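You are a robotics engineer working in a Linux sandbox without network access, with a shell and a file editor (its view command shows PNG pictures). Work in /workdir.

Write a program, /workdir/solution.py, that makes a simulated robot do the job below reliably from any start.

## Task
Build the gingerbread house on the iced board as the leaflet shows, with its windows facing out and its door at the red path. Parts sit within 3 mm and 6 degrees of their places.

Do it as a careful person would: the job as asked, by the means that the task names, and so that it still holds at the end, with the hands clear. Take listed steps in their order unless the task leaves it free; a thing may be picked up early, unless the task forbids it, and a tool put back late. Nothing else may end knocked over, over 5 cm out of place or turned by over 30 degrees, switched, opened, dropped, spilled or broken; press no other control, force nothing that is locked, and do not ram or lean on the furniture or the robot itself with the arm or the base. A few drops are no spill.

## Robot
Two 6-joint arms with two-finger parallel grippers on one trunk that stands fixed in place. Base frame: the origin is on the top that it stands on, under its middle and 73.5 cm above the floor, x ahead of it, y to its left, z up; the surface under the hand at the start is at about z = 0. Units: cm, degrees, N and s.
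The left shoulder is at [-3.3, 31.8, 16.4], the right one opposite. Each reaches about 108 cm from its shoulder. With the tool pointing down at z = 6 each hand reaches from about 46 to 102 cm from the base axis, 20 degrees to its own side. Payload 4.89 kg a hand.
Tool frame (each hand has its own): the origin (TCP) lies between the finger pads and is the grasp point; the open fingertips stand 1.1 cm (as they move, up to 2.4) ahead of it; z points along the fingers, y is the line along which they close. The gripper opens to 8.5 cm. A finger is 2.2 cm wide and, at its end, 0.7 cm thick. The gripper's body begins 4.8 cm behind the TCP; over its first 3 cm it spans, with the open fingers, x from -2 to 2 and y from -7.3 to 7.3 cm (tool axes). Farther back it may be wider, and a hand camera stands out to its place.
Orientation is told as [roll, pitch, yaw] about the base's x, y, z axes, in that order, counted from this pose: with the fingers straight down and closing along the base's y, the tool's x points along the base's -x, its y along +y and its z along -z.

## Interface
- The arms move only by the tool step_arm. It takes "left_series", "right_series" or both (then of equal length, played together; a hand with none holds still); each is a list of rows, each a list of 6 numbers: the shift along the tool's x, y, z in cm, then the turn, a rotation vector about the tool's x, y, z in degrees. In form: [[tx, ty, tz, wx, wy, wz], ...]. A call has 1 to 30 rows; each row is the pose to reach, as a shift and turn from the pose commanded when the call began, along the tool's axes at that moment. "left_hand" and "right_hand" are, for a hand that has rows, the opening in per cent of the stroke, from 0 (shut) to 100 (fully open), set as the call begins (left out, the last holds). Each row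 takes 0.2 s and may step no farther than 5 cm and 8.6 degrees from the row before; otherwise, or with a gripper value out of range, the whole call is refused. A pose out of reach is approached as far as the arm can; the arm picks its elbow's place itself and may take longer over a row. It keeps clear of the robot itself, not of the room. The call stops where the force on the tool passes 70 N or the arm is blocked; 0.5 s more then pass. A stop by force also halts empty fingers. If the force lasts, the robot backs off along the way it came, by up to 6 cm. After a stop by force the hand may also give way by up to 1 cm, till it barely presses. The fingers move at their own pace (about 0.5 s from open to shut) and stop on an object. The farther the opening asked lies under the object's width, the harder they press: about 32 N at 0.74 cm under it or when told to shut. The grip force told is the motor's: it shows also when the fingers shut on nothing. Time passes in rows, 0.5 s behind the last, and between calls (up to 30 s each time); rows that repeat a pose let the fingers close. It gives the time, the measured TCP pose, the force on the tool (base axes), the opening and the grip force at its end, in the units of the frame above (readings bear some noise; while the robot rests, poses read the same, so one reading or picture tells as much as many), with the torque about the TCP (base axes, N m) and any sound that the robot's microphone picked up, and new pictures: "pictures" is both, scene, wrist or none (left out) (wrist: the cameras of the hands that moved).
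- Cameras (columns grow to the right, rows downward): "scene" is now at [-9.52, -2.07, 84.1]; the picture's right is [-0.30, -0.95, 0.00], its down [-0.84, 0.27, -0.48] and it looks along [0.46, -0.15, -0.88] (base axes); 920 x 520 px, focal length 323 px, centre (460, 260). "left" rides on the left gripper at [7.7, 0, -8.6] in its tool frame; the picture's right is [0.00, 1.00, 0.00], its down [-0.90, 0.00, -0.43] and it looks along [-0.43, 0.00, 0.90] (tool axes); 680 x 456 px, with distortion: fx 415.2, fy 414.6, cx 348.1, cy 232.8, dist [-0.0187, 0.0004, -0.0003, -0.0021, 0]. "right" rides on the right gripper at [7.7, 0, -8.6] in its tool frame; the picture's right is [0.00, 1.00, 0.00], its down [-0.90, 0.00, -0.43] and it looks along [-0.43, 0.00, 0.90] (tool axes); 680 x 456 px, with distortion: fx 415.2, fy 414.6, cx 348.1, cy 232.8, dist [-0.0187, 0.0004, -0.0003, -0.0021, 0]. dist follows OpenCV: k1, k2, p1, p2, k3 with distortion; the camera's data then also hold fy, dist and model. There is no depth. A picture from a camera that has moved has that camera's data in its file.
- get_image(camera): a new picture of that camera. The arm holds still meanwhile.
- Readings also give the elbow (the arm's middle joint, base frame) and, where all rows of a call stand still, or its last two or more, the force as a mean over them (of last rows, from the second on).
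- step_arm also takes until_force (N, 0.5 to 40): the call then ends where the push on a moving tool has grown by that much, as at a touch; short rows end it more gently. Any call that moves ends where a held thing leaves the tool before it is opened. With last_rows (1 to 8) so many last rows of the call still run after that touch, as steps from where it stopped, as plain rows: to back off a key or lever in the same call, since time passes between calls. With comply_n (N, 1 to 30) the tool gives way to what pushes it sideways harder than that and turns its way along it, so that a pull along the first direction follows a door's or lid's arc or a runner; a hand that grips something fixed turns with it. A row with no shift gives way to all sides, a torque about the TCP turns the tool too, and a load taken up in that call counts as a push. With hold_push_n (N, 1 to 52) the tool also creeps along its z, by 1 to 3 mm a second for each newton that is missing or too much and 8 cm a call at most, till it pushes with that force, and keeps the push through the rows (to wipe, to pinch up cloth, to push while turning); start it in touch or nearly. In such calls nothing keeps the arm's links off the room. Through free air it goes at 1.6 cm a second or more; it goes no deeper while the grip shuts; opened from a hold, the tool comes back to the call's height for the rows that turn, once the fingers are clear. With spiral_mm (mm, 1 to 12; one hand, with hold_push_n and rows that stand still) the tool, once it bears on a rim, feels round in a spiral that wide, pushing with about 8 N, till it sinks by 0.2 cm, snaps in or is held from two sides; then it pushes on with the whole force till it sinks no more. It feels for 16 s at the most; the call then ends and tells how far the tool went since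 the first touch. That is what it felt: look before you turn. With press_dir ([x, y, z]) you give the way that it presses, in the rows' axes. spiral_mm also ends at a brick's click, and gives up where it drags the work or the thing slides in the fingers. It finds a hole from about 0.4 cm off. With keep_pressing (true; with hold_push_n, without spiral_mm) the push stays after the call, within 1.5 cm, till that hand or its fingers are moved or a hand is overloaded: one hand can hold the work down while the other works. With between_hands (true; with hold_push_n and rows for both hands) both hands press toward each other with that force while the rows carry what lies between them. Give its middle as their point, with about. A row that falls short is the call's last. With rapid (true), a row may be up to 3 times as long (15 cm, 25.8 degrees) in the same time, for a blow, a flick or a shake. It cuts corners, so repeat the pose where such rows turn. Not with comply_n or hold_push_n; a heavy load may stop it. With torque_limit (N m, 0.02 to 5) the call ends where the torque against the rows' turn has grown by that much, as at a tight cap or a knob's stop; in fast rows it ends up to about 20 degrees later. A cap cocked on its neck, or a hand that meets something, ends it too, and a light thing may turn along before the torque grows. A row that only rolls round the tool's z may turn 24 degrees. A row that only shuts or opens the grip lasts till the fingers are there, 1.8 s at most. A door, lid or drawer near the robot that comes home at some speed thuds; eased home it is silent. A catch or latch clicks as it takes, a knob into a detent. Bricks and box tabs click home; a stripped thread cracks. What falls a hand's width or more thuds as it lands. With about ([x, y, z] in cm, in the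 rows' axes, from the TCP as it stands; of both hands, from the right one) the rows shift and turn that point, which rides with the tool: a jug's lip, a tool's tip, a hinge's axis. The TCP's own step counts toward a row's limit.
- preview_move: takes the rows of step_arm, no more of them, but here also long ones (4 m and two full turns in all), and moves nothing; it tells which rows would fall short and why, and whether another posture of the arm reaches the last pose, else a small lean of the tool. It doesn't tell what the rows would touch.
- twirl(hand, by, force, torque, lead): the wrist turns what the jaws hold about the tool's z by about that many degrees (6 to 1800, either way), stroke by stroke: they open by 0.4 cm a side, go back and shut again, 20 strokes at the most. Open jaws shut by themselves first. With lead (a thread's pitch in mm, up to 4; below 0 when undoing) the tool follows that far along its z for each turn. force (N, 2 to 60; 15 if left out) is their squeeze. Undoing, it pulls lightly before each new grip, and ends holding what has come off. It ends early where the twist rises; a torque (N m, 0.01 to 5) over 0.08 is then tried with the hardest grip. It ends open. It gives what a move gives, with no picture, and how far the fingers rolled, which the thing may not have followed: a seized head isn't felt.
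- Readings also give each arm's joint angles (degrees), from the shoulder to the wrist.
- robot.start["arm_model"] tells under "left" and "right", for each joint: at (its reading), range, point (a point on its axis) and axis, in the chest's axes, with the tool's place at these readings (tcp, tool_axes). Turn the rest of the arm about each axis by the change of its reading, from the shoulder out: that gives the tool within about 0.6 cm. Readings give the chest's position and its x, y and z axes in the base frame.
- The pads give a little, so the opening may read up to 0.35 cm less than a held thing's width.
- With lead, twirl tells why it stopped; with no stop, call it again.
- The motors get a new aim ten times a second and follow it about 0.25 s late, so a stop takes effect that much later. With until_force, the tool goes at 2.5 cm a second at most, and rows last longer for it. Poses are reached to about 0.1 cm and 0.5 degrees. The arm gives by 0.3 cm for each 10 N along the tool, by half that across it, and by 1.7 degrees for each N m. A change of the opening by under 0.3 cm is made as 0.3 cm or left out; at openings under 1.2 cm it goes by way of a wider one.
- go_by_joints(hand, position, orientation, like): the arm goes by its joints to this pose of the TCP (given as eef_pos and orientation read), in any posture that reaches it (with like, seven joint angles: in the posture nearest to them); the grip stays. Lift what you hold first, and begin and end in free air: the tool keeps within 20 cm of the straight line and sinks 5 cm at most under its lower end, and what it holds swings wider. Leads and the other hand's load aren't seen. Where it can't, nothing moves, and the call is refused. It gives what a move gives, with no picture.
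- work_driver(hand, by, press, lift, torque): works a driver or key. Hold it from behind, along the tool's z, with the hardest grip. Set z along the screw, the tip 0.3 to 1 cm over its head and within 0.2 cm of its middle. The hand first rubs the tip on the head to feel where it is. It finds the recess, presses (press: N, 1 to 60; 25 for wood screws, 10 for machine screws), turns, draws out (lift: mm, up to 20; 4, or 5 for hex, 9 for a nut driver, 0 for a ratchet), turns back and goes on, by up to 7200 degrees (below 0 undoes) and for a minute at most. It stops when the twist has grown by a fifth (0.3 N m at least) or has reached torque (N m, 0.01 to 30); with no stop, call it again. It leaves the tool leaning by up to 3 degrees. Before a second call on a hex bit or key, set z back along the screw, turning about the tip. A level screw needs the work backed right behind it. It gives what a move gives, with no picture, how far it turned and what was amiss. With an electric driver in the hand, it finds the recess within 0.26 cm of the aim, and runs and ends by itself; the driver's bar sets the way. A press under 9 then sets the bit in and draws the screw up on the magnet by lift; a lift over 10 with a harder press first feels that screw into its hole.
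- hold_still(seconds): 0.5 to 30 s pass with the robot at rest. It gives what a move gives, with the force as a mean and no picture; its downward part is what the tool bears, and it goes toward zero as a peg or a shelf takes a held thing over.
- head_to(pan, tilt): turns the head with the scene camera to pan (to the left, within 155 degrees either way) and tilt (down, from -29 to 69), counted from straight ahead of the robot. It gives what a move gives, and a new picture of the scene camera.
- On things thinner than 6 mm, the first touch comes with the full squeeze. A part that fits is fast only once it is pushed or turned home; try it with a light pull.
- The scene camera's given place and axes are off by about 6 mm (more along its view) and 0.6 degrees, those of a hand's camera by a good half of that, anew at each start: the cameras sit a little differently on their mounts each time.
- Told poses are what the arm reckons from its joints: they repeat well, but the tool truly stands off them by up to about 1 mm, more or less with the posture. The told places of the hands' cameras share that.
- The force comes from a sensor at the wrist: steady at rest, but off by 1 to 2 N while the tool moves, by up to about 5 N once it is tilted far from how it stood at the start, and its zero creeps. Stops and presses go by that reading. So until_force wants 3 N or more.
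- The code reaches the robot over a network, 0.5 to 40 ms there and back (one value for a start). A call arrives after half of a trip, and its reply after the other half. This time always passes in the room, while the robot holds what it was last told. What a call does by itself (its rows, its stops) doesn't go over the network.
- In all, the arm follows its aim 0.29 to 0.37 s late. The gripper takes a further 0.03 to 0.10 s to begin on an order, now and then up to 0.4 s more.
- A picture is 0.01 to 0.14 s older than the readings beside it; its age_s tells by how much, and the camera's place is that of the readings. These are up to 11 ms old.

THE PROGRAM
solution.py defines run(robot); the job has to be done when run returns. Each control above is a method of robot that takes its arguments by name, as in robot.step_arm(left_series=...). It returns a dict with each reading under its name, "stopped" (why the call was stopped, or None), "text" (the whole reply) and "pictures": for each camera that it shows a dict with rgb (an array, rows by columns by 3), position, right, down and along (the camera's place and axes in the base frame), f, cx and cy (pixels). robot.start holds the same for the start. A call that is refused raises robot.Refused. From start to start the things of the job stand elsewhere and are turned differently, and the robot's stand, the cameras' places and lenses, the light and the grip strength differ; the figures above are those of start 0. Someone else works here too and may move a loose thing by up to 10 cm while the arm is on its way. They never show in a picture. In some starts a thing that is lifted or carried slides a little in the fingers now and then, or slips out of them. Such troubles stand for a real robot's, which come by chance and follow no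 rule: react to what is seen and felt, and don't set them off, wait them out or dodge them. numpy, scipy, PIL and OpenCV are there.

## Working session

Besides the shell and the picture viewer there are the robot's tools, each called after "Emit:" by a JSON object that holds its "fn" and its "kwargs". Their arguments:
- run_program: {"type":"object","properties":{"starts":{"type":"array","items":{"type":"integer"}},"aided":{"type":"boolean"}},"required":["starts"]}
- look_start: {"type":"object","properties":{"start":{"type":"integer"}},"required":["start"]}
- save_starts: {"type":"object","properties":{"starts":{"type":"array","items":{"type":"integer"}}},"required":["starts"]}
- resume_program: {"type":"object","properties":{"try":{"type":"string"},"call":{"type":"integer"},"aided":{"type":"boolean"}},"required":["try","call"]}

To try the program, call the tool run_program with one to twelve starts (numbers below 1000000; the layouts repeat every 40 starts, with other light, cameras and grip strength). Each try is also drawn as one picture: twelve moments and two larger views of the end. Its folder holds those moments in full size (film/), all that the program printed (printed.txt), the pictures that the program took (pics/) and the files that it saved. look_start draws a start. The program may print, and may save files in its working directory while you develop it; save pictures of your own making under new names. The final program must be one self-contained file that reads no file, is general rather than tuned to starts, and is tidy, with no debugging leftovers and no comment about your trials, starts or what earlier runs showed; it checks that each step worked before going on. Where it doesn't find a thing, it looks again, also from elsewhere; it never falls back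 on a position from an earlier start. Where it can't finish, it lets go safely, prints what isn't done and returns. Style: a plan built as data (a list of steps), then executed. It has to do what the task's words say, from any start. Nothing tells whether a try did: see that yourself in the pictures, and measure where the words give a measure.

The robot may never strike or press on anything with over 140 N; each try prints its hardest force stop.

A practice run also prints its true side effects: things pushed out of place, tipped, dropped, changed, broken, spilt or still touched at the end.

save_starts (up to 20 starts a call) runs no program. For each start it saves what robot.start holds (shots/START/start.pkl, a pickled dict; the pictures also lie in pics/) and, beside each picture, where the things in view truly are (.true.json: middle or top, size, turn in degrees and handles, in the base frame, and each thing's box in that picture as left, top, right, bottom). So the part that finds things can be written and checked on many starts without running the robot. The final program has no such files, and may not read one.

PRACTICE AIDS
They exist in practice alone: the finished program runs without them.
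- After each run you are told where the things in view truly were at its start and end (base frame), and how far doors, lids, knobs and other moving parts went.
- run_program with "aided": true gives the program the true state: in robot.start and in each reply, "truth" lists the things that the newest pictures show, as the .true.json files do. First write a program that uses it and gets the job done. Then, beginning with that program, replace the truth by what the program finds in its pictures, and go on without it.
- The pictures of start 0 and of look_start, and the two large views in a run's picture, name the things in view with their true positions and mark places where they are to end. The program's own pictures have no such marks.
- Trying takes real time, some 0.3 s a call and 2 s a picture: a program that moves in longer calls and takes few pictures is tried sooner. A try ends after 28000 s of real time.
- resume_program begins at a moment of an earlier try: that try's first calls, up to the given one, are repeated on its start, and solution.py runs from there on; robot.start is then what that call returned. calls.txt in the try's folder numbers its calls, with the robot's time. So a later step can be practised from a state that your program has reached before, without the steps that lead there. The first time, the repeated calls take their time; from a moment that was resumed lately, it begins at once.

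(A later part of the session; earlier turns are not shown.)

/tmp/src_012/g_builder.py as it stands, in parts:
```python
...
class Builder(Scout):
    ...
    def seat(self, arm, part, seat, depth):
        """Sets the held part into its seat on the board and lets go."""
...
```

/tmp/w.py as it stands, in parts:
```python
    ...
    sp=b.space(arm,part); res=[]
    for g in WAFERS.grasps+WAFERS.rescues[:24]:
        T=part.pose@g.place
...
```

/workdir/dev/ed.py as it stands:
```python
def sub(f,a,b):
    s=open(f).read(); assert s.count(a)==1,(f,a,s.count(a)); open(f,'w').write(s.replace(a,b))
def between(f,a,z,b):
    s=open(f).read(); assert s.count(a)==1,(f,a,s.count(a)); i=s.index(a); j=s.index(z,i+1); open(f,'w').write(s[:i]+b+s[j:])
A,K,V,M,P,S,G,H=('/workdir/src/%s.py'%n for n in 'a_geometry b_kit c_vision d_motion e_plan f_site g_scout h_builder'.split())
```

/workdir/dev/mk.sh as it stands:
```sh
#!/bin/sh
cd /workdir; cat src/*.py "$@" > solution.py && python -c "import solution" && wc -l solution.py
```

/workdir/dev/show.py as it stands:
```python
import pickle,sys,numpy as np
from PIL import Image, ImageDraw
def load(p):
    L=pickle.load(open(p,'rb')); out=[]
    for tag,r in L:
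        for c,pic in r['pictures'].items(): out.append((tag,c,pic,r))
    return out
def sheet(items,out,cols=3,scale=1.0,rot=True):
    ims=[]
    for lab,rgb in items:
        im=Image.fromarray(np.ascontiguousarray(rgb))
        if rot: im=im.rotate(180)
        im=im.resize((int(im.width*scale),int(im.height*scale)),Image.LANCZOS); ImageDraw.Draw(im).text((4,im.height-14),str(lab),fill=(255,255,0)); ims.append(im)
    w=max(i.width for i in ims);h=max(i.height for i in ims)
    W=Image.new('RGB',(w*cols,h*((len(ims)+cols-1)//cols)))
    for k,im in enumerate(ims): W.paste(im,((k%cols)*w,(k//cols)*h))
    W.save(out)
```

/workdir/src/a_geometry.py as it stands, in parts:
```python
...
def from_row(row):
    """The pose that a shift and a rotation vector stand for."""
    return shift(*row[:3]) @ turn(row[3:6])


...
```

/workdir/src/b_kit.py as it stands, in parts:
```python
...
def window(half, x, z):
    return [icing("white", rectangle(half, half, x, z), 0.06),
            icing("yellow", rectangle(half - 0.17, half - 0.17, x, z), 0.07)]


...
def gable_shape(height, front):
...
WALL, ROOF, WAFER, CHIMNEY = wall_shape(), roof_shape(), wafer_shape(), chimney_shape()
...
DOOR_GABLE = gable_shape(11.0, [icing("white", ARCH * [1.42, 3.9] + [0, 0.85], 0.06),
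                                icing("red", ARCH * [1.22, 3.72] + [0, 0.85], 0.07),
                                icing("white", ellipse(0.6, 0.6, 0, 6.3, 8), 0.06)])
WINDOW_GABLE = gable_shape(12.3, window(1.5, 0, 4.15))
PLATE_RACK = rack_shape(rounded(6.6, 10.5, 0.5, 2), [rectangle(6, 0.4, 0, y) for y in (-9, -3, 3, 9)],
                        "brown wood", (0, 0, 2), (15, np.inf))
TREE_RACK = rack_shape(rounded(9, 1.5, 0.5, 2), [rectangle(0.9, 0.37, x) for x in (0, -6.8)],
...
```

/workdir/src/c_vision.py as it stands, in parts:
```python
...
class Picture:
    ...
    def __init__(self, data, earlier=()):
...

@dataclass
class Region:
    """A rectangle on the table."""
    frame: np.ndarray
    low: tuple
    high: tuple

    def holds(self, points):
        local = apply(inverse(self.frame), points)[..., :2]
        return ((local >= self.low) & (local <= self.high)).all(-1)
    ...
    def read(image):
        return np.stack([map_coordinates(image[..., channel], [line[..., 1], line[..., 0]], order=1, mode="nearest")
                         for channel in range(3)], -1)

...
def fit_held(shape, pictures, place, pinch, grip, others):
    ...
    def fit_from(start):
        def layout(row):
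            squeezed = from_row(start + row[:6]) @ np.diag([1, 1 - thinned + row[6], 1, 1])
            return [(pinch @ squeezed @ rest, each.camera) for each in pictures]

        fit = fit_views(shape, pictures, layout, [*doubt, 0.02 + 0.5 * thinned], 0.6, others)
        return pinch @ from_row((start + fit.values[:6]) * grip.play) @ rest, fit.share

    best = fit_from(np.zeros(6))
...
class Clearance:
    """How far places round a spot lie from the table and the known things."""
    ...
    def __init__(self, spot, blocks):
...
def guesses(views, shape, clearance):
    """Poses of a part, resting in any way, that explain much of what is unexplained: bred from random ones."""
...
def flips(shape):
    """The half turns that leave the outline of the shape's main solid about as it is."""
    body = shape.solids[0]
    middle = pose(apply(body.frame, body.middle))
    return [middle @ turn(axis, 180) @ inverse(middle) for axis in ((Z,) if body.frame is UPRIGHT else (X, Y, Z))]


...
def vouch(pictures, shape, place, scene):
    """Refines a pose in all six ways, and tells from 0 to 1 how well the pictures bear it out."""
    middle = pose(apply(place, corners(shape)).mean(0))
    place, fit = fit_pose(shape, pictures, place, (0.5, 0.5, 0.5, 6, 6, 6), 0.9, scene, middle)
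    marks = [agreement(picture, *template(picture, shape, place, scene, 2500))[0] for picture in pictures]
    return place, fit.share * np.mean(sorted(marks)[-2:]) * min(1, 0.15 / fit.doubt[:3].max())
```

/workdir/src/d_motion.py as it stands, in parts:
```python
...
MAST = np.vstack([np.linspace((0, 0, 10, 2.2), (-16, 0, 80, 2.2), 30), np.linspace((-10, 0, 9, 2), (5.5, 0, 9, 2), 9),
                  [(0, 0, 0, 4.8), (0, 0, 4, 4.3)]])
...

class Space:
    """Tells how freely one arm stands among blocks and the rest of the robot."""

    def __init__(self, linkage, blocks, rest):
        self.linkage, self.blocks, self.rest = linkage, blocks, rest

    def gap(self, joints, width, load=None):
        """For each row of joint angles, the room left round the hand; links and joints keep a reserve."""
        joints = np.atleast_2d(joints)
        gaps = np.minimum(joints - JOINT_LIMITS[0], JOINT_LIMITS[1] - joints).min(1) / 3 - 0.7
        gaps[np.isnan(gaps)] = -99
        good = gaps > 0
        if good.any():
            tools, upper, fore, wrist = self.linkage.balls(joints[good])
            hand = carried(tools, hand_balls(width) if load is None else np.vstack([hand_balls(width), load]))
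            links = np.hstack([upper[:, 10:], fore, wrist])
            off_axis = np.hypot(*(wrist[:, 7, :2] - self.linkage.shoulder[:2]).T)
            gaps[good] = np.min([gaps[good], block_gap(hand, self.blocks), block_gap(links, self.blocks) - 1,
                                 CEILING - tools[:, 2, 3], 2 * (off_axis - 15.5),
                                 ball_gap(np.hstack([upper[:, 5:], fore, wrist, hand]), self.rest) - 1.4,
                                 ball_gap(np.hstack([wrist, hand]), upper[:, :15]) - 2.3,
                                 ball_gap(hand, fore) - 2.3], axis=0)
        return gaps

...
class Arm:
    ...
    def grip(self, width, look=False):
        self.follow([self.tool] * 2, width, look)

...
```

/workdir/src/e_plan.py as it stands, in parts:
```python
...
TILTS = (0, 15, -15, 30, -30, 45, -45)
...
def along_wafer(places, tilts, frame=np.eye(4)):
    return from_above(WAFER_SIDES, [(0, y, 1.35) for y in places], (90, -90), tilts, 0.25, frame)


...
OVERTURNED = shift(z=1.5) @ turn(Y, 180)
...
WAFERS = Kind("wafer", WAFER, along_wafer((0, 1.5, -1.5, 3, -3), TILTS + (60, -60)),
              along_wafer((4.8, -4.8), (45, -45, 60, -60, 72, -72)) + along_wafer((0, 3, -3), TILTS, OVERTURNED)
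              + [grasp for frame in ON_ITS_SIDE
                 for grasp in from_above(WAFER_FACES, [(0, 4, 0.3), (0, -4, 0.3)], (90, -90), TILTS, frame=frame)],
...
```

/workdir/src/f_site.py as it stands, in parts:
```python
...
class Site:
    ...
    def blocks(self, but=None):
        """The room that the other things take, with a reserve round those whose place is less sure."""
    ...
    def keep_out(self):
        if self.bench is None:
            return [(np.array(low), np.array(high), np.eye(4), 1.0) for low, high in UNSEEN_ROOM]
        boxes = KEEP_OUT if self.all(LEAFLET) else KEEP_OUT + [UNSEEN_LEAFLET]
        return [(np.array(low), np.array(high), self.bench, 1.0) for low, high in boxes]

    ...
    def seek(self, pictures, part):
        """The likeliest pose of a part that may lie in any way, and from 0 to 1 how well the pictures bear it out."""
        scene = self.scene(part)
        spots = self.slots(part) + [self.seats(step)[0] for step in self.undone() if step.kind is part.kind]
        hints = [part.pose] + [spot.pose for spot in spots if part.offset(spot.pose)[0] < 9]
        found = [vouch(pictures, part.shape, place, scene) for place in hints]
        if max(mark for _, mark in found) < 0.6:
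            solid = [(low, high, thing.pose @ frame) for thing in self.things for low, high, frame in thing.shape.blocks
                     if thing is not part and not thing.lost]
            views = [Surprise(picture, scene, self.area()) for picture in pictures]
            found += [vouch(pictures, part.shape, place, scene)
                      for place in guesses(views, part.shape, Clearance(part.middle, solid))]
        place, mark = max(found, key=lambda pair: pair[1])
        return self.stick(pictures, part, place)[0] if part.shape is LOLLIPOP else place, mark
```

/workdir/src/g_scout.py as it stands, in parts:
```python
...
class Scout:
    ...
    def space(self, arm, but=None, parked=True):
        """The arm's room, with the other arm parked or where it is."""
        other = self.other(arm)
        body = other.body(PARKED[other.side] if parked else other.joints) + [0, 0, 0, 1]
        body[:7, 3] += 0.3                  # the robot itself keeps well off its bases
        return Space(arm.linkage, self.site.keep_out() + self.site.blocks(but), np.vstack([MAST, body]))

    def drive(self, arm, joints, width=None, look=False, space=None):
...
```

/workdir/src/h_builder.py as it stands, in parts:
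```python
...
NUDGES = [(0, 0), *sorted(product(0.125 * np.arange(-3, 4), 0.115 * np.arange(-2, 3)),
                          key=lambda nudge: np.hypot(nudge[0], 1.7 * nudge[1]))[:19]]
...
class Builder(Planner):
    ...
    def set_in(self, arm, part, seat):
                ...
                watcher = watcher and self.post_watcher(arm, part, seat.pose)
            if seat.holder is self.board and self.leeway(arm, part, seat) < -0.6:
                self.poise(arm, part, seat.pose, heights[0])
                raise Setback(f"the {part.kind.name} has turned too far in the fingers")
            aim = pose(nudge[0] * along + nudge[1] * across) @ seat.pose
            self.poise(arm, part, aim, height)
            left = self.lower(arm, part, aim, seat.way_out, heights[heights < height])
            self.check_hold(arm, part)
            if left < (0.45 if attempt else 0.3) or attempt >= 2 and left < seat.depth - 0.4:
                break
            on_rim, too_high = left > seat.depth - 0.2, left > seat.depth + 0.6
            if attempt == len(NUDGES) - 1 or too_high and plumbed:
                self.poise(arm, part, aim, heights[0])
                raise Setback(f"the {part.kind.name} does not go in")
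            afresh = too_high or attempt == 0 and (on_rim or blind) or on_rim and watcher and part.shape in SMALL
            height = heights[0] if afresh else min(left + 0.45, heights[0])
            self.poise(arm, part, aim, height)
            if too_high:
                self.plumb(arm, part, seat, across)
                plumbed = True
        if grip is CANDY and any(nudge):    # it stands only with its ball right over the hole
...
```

```bash
cd /workdir && cp -r src src_bak_0640 && cat > /tmp/e1.py <<'EOF'
exec(open('/workdir/dev/ed.py').read())
# 2. which way round a plate is
sub(S,'''        if max(mark for _, mark in found) < 0.6:
''','''        place, mark = max(found, key=lambda pair: pair[1])
        if mark < 0.6:
''')
sub(S,'''            found += [vouch(pictures, part.shape, place, scene)
                      for place in guesses(views, part.shape, Clearance(part.middle, solid))]
        place, mark = max(found, key=lambda pair: pair[1])
''','''            found = [vouch(pictures, part.shape, guess, scene)
                     for guess in guesses(views, part.shape, Clearance(part.middle, solid))]
            place, mark = max([(place, mark), *(pair for pair in found if pair[1] > mark + 0.06)],
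                              key=lambda pair: pair[1])
        if part.shape in ICED:
            twins = [place] + [vouch(pictures, part.shape, place @ flip, scene)[0] for flip in flips(part.shape)]
            place = max(twins, key=partial(preference, pictures, part.shape, place, scene=scene))
''')
sub(K,'''WINDOW_GABLE = gable_shape(12.3, window(1.5, 0, 4.15))
''','''WINDOW_GABLE = gable_shape(12.3, window(1.5, 0, 4.15))
ICED = WALL, DOOR_GABLE, WINDOW_GABLE, ROOF         # only their colours tell which way round these are
''')
# 3. sideways bias of the watching camera
sub(V,'''        return pinch @ from_row((start + fit.values[:6]) * grip.play) @ rest, fit.share
''','''        row = (start + fit.values[:6]) * grip.play
        row[0] *= not grip.blind or abs(row[0]) > 0.28      # less than that may be the watching camera's own error
        return pinch @ from_row(row) @ rest, fit.share
''')
# 4. a part that is stuck part of the way in is taken out again
sub(H,'''            if left < (0.45 if attempt else 0.3) or attempt >= 2 and left < seat.depth - 0.4:
                break
            on_rim, too_high = left > seat.depth - 0.2, left > seat.depth + 0.6
            if attempt == len(NUDGES) - 1 or too_high and plumbed:
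''','''            entered, on_rim, too_high = left < seat.depth - 0.4, left > seat.depth - 0.2, left > seat.depth + 0.6
            if left < (0.45 if attempt else 0.3) or attempt >= 2 and entered and left < 2:      # it settles from there
                break
            if attempt == len(NUDGES) - 1 or attempt >= 3 and entered or too_high and plumbed:
''')
# 5. wafer close by the arm's base
sub(P,'''              along_wafer((4.8, -4.8), (45, -45, 60, -60, 72, -72)) + along_wafer((0, 3, -3), TILTS, OVERTURNED)
''','''              along_wafer((4.8, -4.8, 5.2, -5.2), (45, -45, 53, -53, 60, -60, 66, -66, 72, -72))
              + along_wafer((0, 3, -3), TILTS, OVERTURNED)
''')
sub(M,'''    def __init__(self, linkage, blocks, rest):
        self.linkage, self.blocks, self.rest = linkage, blocks, rest
''','''    def __init__(self, linkage, blocks, rest, caution):
        self.linkage, self.blocks, self.rest, self.caution = linkage, blocks, rest, caution
''')
sub(M,'''upper[:, :15]) - 2.3,''','''upper[:, :15]) - 1.3 - self.caution,''')
sub(G,'''        return Space(arm.linkage, self.site.keep_out() + self.site.blocks(but), np.vstack([MAST, body]))
''','''        blocks = self.site.keep_out() + self.site.blocks(but)
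        return Space(arm.linkage, blocks, np.vstack([MAST, body]), self.site.caution)
''')
EOF
python /tmp/e1.py; grep -n "Space(" src/*.py dev/*.py
```

```text
src/g_scout.py:33:        return Space(arm.linkage, blocks, np.vstack([MAST, body]), self.site.caution)
src/g_scout.py:44:        if way is None or Space(arm.linkage, [], space.rest).gap(joints, arm.width, load)[0] < -0.5:
src/g_scout.py:68:        space = Space(arm.linkage, self.space(arm, but).blocks, np.vstack([MAST, body + [0, 0, 0, 1.3]]))
dev/e6.py:6:    def space(a,o): return Space(a.linkage,[],np.vstack([MAST,o.body(o.joints)]))
```

```bash
cd /workdir && cat > /tmp/e2.py <<'EOF'
exec(open('/workdir/dev/ed.py').read())
between(M,'class Space:','    def gap(self, joints','''@dataclass
class Space:
    """Tells how freely one arm stands among blocks and the rest of the robot."""
    linkage: Linkage
    blocks: list
    rest: np.ndarray                # balls over the rest of the robot
    caution: float                  # the part of the reserve round its own base that can be given up

''')
sub(G,"Space(arm.linkage, [], space.rest).gap","replace(space, blocks=[]).gap")
sub(G,"Space(arm.linkage, self.space(arm, but).blocks, np.vstack([MAST, body + [0, 0, 0, 1.3]]))","replace(self.space(arm, but), rest=np.vstack([MAST, body + [0, 0, 0, 1.3]]))")
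EOF
python /tmp/e2.py; dev/mk.sh dev/tail.py; sed -i 's/rescues\[:24\]/rescues[:80]/' /tmp/w.py; python /tmp/w.py | tail -22; cat dev/tail.py | head -120
```

```text
2509 solution.py
orange lollipop [  5.756 -68.879   1.102] -16.4
gingerbread roof [ 36.051 -46.957   8.106] 90.3
red chimney [ 13.54  -81.977  -0.007] 52.8
gingerbread leaflet [ 57.433 -45.953   0.04 ] -91.3
grasps []
rescues [('right', [0.0, 6.4, 2.4], np.float64(4.0)), ('right', [0.0, 6.4, 2.3], np.float64(4.0))]
seat Counter({'right': 46})
seat Counter({'right': 46})
left -4.68 [ 15.93 -40.21   2.91] [-0.01 -0.5  -0.87] [ 0.01  0.87 -0.5 ] [ 20.76   2.15  -0.57 103.28  -4.68  28.1    7.25]
left -4.68 [ 15.93 -40.21   2.91] [-0.01 -0.5  -0.87] [-0.01 -0.87  0.5 ] [  3.41   2.15  -0.57 103.28  -4.68  28.1    7.25]
left -5.43 [ 15.89 -42.93   2.74] [-0.01 -0.71 -0.71] [ 0.01  0.71 -0.71] [19.1   2.08 -5.09 95.7  -5.43 27.12  7.63]
left -5.43 [ 15.89 -42.93   2.74] [-0.01 -0.71 -0.71] [-0.01 -0.71  0.71] [ 2.56  2.08 -5.09 95.7  -5.43 27.12  7.63]
left -5.51 [ 15.91 -41.71   2.9 ] [-0.01 -0.5  -0.87] [ 0.01  0.87 -0.5 ] [ 20.24   2.15   0.12 106.24  -5.51  28.57   7.23]
left -5.51 [ 15.91 -41.71   2.9 ] [-0.01 -0.5  -0.87] [-0.01 -0.87  0.5 ] [  3.28   2.15   0.12 106.24  -5.51  28.57   7.23]
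left -5.92 [ 15.92 -40.54   2.88] [-0.   -0.26 -0.97] [ 0.01  0.97 -0.26] [ 18.02   2.03   6.3  119.03  -5.92  30.75   6.81]
right 0.21 [ 15.8  -50.32   2.23] [ 0.01  0.91 -0.41] [0.01 0.41 0.91] [ 4.23  1.69  6.12 32.77 35.04  0.21  5.83]
right 0.19 [ 15.8  -50.26   2.41] [ 0.01  0.87 -0.5 ] [0.01 0.5  0.87] [ 3.4   1.83  7.87 30.47 35.08  0.19  5.84]
right -0.04 [ 15.8  -49.92   2.23] [ 0.01  0.91 -0.41] [0.01 0.41 0.91] [ 4.03  1.69  6.28 32.01 35.05 -0.04  5.82]
right -0.06 [ 15.81 -49.86   2.41] [ 0.01  0.87 -0.5 ] [0.01 0.5  0.87] [ 3.2   1.83  7.89 29.71 35.09 -0.06  5.83]
right -0.75 [ 15.81 -49.64   2.74] [ 0.01  0.71 -0.71] [-0.01 -0.71 -0.71] [-0.75  2.08  8.   22.1  24.95 -0.58  5.85]
right -0.77 [ 15.8  -50.04   2.74] [ 0.01  0.71 -0.71] [-0.01 -0.71 -0.71] [-0.77  2.08  8.   22.85 25.41 -0.16  5.86]
right -0.82 [ 15.8  -50.17   2.58] [ 0.01  0.8  -0.6 ] [0.01 0.6  0.8 ] [ 2.42  1.97  8.   27.22 31.19 -0.82  5.85]


# ---- dev logging
import pickle, time, traceback, io
np.set_printoptions(precision=2, suppress=True, linewidth=200)
LOG, TXT, CALLS, B = [], [], [0], []
NAME = {WALL: 'gingerbread wall', BOARD: 'iced stone board', DOOR_GABLE: 'door gable', WINDOW_GABLE: 'window gable', ROOF: 'gingerbread roof',
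        WAFER: 'pink ridge wafer', CHIMNEY: 'red chimney', TREE: 'biscuit tree', LOLLIPOP: 'orange lollipop', LEAFLET: 'gingerbread leaflet',
        PLATE_RACK: 'plate rack', TREE_RACK: 'tree rack'}
STACK = []
def note(*a, loud=False):
    s = f"[{CALLS[0]} {B[0].link.state['clock']:.0f}s] " + ' '.join(str(x) for x in a); TXT.append('  ' * len(STACK) + s)
    if loud: print(s)
def brief(x):
    if isinstance(x, np.ndarray) and x.shape == (4, 4): return f"<{x[0,3]:.2f},{x[1,3]:.2f},{x[2,3]:.2f} h{heading(x):.1f} t{np.degrees(np.arccos(np.clip(abs(x[2,2]),0,1))):.1f}>"
    if isinstance(x, Thing): return NAME[x.shape].split()[-1] + ('' if x in B[0].site.things else brief(x.pose))
    if isinstance(x, Grasp): return f"grasp{x.grip.width}{brief(x.place)}"
    if isinstance(x, Grip): return ''
    if isinstance(x, Shape): return NAME.get(x, 'whole')
    if isinstance(x, Arm): return x.side
    if isinstance(x, (Kind, Step)): return x.name
    if isinstance(x, Move): return f"Move({x.cost:.2f} {x.arm.side} {brief(x.part)} {brief(x.part.pose)} {brief(x.grasp)} to {brief(x.goal)})"
    if isinstance(x, Fit): return f"Fit({x.values} share {x.share:.2f} n{x.count})"
    if isinstance(x, (Picture, Region)): return ''
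    if isinstance(x, (tuple, list)): return '(' + ' '.join(brief(y) for y in x) + ')' if len(x) < 7 else '..'
    if isinstance(x, np.ndarray) and x.size > 8: return '..'
    if isinstance(x, float): return f'{x:.2f}'
    return str(x)
def spy(owner, name, head=True, nargs=9):
    g = globals(); f = g[name] if owner is None else getattr(owner, name)
    def w(*a, **k):
        args = ' '.join(brief(x) for x in a[0 if owner is None else 1:][:nargs]); t = time.process_time()
        if head: note(name, args)
        STACK.append(name)
        try: r = f(*a, **k)
        except Setback as e:
            STACK.pop()
            if not getattr(e, 'told', 0): e.told = 1; note('SETBACK in', name, e)
            raise
        STACK.pop()
        if r is not None or not head: note(name, '' if head else args, '->', brief(r), f'cpu{time.process_time()-t:.1f}' if time.process_time() - t > 1 else '')
        return r
    g.__setitem__(name, w) if owner is None else setattr(owner, name, w)
for n in ('find_bench', 'calibrate', 'relocate', 'retrieve', 'inspect'): spy(Scout, n)
for n in [k for k in vars(Builder) if callable(getattr(Builder, k)) and k not in ('lower', 'pictures', 'check_hold', 'close_in', 'perform', 'poise', 'put_aside')]: spy(Builder, n)
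spy(Builder, 'lower', False); spy(Planner, 'choose', False); spy(Site, 'seek', False, 0)
spy(None, 'identify', False, 2); spy(None, 'fit_held', False, 0); spy(None, 'trace', False, 0); spy(Site, 'sits', False, 2); spy(None, 'fit_views', False, 1); spy(Site, 'measure', False, 2)
_fv = fit_views; _raw = _fv.__closure__[[c for c in _fv.__code__.co_freevars].index('f')].cell_contents
def fit_views(*a, **k): return (_raw if STACK and STACK[-1] in ('identify', 'fit_held', 'seek', 'measure') else _fv)(*a, **k)
_call = Link.call
def call(self, control, **k):
    r = _call(self, control, **k); CALLS[0] += 1; b = B[0]
    side = 'left' if 'left_series' in k else 'right' if 'right_series' in k else None
    if side and (r['stopped'] or 'out of reach' in r['text'] or 'until_force' in k or side + '_hand' in k and len(k[side + '_series']) <= 2):
        note('  .', side, 'w', r[side + '_grip_width'], 'f', r[side + '_finger_force'], 'F', r[side + '_contact_force'], 'z', r[side + '_eef_pos'][2], (r['stopped'] or '')[:70], 'OUT OF REACH' if 'out of reach' in r['text'] else '')
    for line in r['text'].split('\n'):
        if 'sound' in line.lower() or 'heard' in line.lower(): note('  SOUND', line[:100])
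    st = {n: v for n, v in r.items() if n != 'pictures'}
    LOG.append(dict(call=CALLS[0], stack=list(STACK), side=side, args={n: v for n, v in k.items() if 'series' not in n}, state=st,
                    pics={c: {n: (v if n != 'rgb' else cv2.imencode('.png', np.asarray(v))[1]) for n, v in p.items()} for c, p in r['pictures'].items()},
                    mounts={a.side: a.mount for a in b.arms}, tints={a.side: a.latest.tint for a in b.arms}, bench=b.site.bench,
                    things=[(NAME[t.shape], t.pose, t.holder.side if isinstance(t.holder, Arm) else NAME[t.holder.shape] if t.holder else None) for t in b.site.things], lost=[i for i, t in enumerate(b.site.things) if t.lost]))
    if r.get('truth') and side:
        T = r['truth']['things'] if isinstance(r['truth'], dict) else r['truth']
        for part in b.site.on([a for a in b.arms if a.side == side][0]):
            c = corners(part.shape); mid = apply(part.pose, (c.min(0) + c.max(0)) / 2)
            near = [t for t in T if t['name'] == NAME[part.shape]]
            if near:
                t = min(near, key=lambda t: np.linalg.norm(t['centre'] - mid))
                note('  TRUE held off (tool)', (t['centre'] - mid) @ part.holder.tool[:3, :3], 'yaw', t['yaw'], 'tilt', t['tilt'], 'vs', brief(part.pose))
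    return r
Link.call = call
def truths():
    T = B[0].link.state.get('truth') or []
    return T['things'] if isinstance(T, dict) else T
def mid_of(part, place=None):
    c = corners(part.shape); return apply(part.pose if place is None else place, (c.min(0) + c.max(0)) / 2)
_note = Scout.note
def noted(self, part, place, pictures):
    _note(self, part, place, pictures); near = [t for t in truths() if t['name'] == NAME[part.shape]]
    t = min(near, key=lambda t: np.linalg.norm(t['centre'] - mid_of(part, place))) if near else None
    note('NOTED', brief(part), brief(place), part.step.name if part.step else f'askew {part.askew} depth {part.depth}', t and (t['centre'] - mid_of(part, place), t['yaw'], t['tilt']))
Scout.note = noted
def verdict(b):
    if 'truth' not in b.link.state or not b.site.all(BOARD): return
    seen = {}
    for p in range(2):
        b.link.call('head_to', pan=-25 - 10 * p, tilt=58)
        for t in truths(): seen[t['name'], tuple(t['centre'])] = t
    for e in LOG[::-1]:
        T = e['state'].get('truth') or []
        for t in T['things'] if isinstance(T, dict) else T:
            if t['name'] not in [k[0] for k in seen] or t['name'].split()[-1] in ('wall', 'tree') and sum(k[0] == t['name'] for k in seen) < 2 and all(np.linalg.norm(np.subtract(k[1], t['centre'])) > 3 for k in seen if k[0] == t['name']): seen[t['name'], tuple(t['centre'])] = t
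    tb = [t for t in seen.values() if 'board' in t['name']][0]; P = shift(*tb['centre'][:2]) @ turn(Z, heading(b.board.pose)); bad = []
    for st in PLAN:
        seat = P @ st.seats[0]; m = mid_of(Thing(st.kind.shape, seat)); c = [t for t in seen.values() if t['name'] == NAME[st.kind.shape]]
        t = min(c, key=lambda t: np.linalg.norm(t['centre'] - m)); d = np.linalg.norm(t['centre'] - m); dt = abs(t['tilt'] - 40 * (st.kind is ROOFS))
        dy = abs((t['yaw'] - heading(seat) + st.kind.shape.period / 2) % st.kind.shape.period - st.kind.shape.period / 2) * (st.kind is not LOLLIPOPS)
        if d > .3 or dt > 6 or dy > 6: bad.append(f'{st.name} off {d:.2f} tilt {dt} yaw {dy:.0f}')
    print('VERDICT', bad or 'OK'); note('VERDICT', str(bad or 'OK'))
_init = Scout.__init__
def init(self, robot): B[:] = [self]; _init(self, robot)
Scout.__init__ = init
_run = run
def run(robot):
    try: _run(robot); verdict(B[0])
    except Exception as e: print(traceback.format_exc()[-700:] if not isinstance(e, Setback) else '')
    finally:
        print('calls', CALLS[0], 'clock', B[0].link.state['clock'], 'cpu', round(time.process_time()))
        open('trace.txt', 'w').write('\n'.join(TXT)); pickle.dump(LOG, open('log.pkl', 'wb'))
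```

```bash
cd /workdir && grep -n "NOTED" runs/048_start46/trace.txt | head -8; grep -n "NOTED wall" runs/052_start239/trace.txt | head -12; cat dev/lib.py | head -60
```

```text
81:    [50 167s] NOTED wall <40.71,-13.12,2.12 h-1.3 t87.2> askew True depth 0.0 (array([ 0.06, -0.09,  0.03]), 179.0, 90)
172:    [96 305s] NOTED wall <40.72,-13.70,1.44 h-0.8 t36.0> askew True depth 0.0 (array([0.01, 0.03, 0.04]), -1.0, 36)
228:    [125 392s] NOTED wall <40.79,-13.56,1.33 h178.3 t2.0> left wall (array([0.02, 0.05, 0.07]), 179.0, 0)
290:    [149 460s] NOTED wall <40.58,-20.62,1.34 h-1.5 t0.2> right wall (array([0.02, 0.02, 0.06]), -2.0, 0)
344:    [170 522s] NOTED gable <44.66,-17.03,1.40 h88.7 t0.1> window gable (array([-0.05,  0.02,  0.05]), 89.0, 0)
398:    [191 576s] NOTED gable <36.68,-16.85,1.36 h-91.3 t0.1> door gable (array([ 0.02, -0.06,  0.04]), -91.0, 0)
448:    [214 636s] NOTED roof <40.74,-13.60,8.10 h88.8 t39.9> left roof (array([ 0.04, -0.01, -0.05]), 89.0, 40)
482:    [236 697s] NOTED roof <22.12,-28.65,0.54 h-136.9 t2.8> askew True depth 0.0 (array([ 0.15, -0.09,  1.66]), -138.0, 0)
82:    [53 171s] NOTED wall <40.60,-31.05,1.42 h178.6 t0.1> left wall (array([-0.01, -0.05, -0.02]), 178.0, 0)
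135:    [75 228s] NOTED wall <40.49,-38.23,1.37 h-1.3 t0.1> right wall (array([0.01, 0.04, 0.03]), -1.0, 0)
230:      [130 396s] NOTED wall <40.59,-31.17,1.44 h178.6 t16.9> askew True depth 0.0 (array([-0.01, -0.01, -0.01]), 179.0, 17)
239:      [136 429s] NOTED wall <40.48,-34.77,7.96 h179.5 t30.0> askew True depth 0.0 (array([ 0.03, -0.83, -1.16]), -1.0, 27)
298:    [164 521s] NOTED wall <40.59,-31.12,1.41 h178.9 t16.4> askew True depth 0.0 (array([-0.01, -0.03,  0.01]), 179.0, 17)
301:    [171 550s] NOTED wall <40.46,-38.21,1.37 h-0.8 t23.4> askew True depth 0.0 (array([ 0.01, -0.08,  0.08]), -1.0, 27)
352:    [191 603s] NOTED wall <40.62,-31.03,1.39 h178.7 t0.1> left wall (array([-0.03,  0.03,  0.01]), 179.0, 0)
358:    [200 639s] NOTED wall <40.42,-38.44,1.50 h179.7 t26.9> askew True depth 0.0 (array([ 0.05, -0.02,  0.03]), -1.0, 27)
419:    [225 718s] NOTED wall <40.44,-38.23,1.38 h-1.3 t0.2> right wall (array([-0.04, -0.06,  0.02]), 179.0, 0)
import sys,glob,json,pickle,time,os
for f in sorted(glob.glob('/workdir/src/*.py')): exec(compile(open(f).read(),f,'exec'))
from PIL import Image, ImageDraw
sys.path.insert(0,'/workdir/dev')
from show import load, sheet
np.set_printoptions(precision=3,suppress=True,linewidth=170)
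SH={'iced stone board':BOARD,'gingerbread wall':WALL,'door gable':DOOR_GABLE,'window gable':WINDOW_GABLE,'gingerbread roof':ROOF,'pink ridge wafer':WAFER,'red chimney':CHIMNEY,'biscuit tree':TREE,'orange lollipop':LOLLIPOP,'gingerbread leaflet':LEAFLET}
def things(t): return t['things'] if isinstance(t,dict) else t
def start_truth(s):
    out={}
    for f in glob.glob(f'/workdir/shots/{s}/pics/*.true.json'):
        for t in things(json.load(open(f))): out[(t['name'],tuple(t['centre']))]=t
    return list(out.values())
def tpose(t):
    sh=SH[t['name']]; c=np.array(t['centre'],float)
    if sh is LOLLIPOP: return None
    return pose([c[0],c[1],t['foot_top_z'][0]])@turn(Z,t['yaw'])
def draw(pic,scene,scale=2,box=None,marks=True):
    im=np.clip(pic.rgb,0,255).astype('u1'); im=cv2.resize(im,None,fx=scale,fy=scale,interpolation=cv2.INTER_CUBIC)
    for k,(sh,T) in enumerate(scene):
        P,px,n,a,b=borders(pic,sh,T,[(s.solids,t) for j,(s,t) in enumerate(scene) if j!=k])
        if not len(P): continue
        off,ok=find_borders(pic,px,n,a,b,2)
        for p,o,g in zip(px,off,ok):
            cv2.circle(im,tuple(np.rint((p+.5)*scale-.5).astype(int)),1,(0,255,0) if g and abs(o)<1.2 else (255,0,255),-1)
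    if box is not None: im=im[int(box[1]*scale):int(box[3]*scale),int(box[0]*scale):int(box[2]*scale)]
    return im
def crop_box(pic,sh,T,pad=25):
    o=pic.pixels(apply(T,corners(sh))); return np.r_[np.maximum(o.min(0)-pad,0),np.minimum(o.max(0)+pad,pic.size)]
COLS=np.array([(90,130,200),(255,255,255),(60,60,60),(140,70,20),(220,180,110),(255,130,200),(220,0,0),(0,200,0),(255,140,0),(255,255,0)])
def classmap(p): return (p.chances().astype('f4')@COLS).clip(0,255).astype('u1')
def tool_of(r,side): return pose(r[side+'_eef_pos'],Rotation.from_euler('xyz',r[side+'_orientation'],degrees=True).as_matrix()@DOWN)
def wpic(d,mount=None,tint=None):
    tag,c,pic,r=d; p=Picture(pic); p.tool=tool_of(r,c)
    if mount is not None: p.camera=p.tool@mount
    if tint is not None: p.tint=tint
    p.cover=[(finger_solids(r[c+'_grip_width']),p.tool)]
    return p
SH.update({'plate rack':PLATE_RACK,'tree rack':TREE_RACK})
class Run:
    def __init__(s,name): s.L={e['call']:e for e in pickle.load(open(f'/workdir/runs/{name}/log.pkl','rb'))}
    def pic(s,c):
        e=s.L[c]; side,d=next(iter(e['pics'].items())); d=dict(d,rgb=cv2.imdecode(d['rgb'],1)); p=Picture(d); p.raw=d['rgb']; p.side=side
        if side!='scene':
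            n=s.L.get(c+1,e); p.tool=tool_of(e['state'],side); p.camera=p.tool@e['mounts'][side]
            if n['tints'][side] is not None: p.tint=n['tints'][side]
            p.cover=[(finger_solids(e['state'][side+'_grip_width']),p.tool)]
        return p
    def scene(s,c): return [(SH[n],T) for n,T,h in s.L[c]['things']]
    def withpics(s,a=0,b=9999): return [c for c,e in s.L.items() if e['pics'] and a<=c<=b]
    def truth(s,c):
        t=s.L[c]['state'].get('truth'); return things(t) if t else []
class FakeRobot0:
    def __init__(s,n): s.start=pickle.load(open(f'/workdir/shots/{n}/start.pkl','rb'))
def restore(R,c,n=0):
    """A Builder in the state logged at call c (parts held by racks or board are given their true holders)."""
    b=Builder(FakeRobot0(n)); e=R.L[c]; b.link.state=dict(e['state'],pictures={}); S=b.site; S.bench=e['bench']
    for a in b.arms: a.mount=e['mounts'][a.side]; a.calibrated=True
    for name,T,h in e['things']:
        sh=SH[name]; S.things.append(Thing(sh,T,None,next((s.kind for s in PLAN if s.kind.shape is sh),None)))
```

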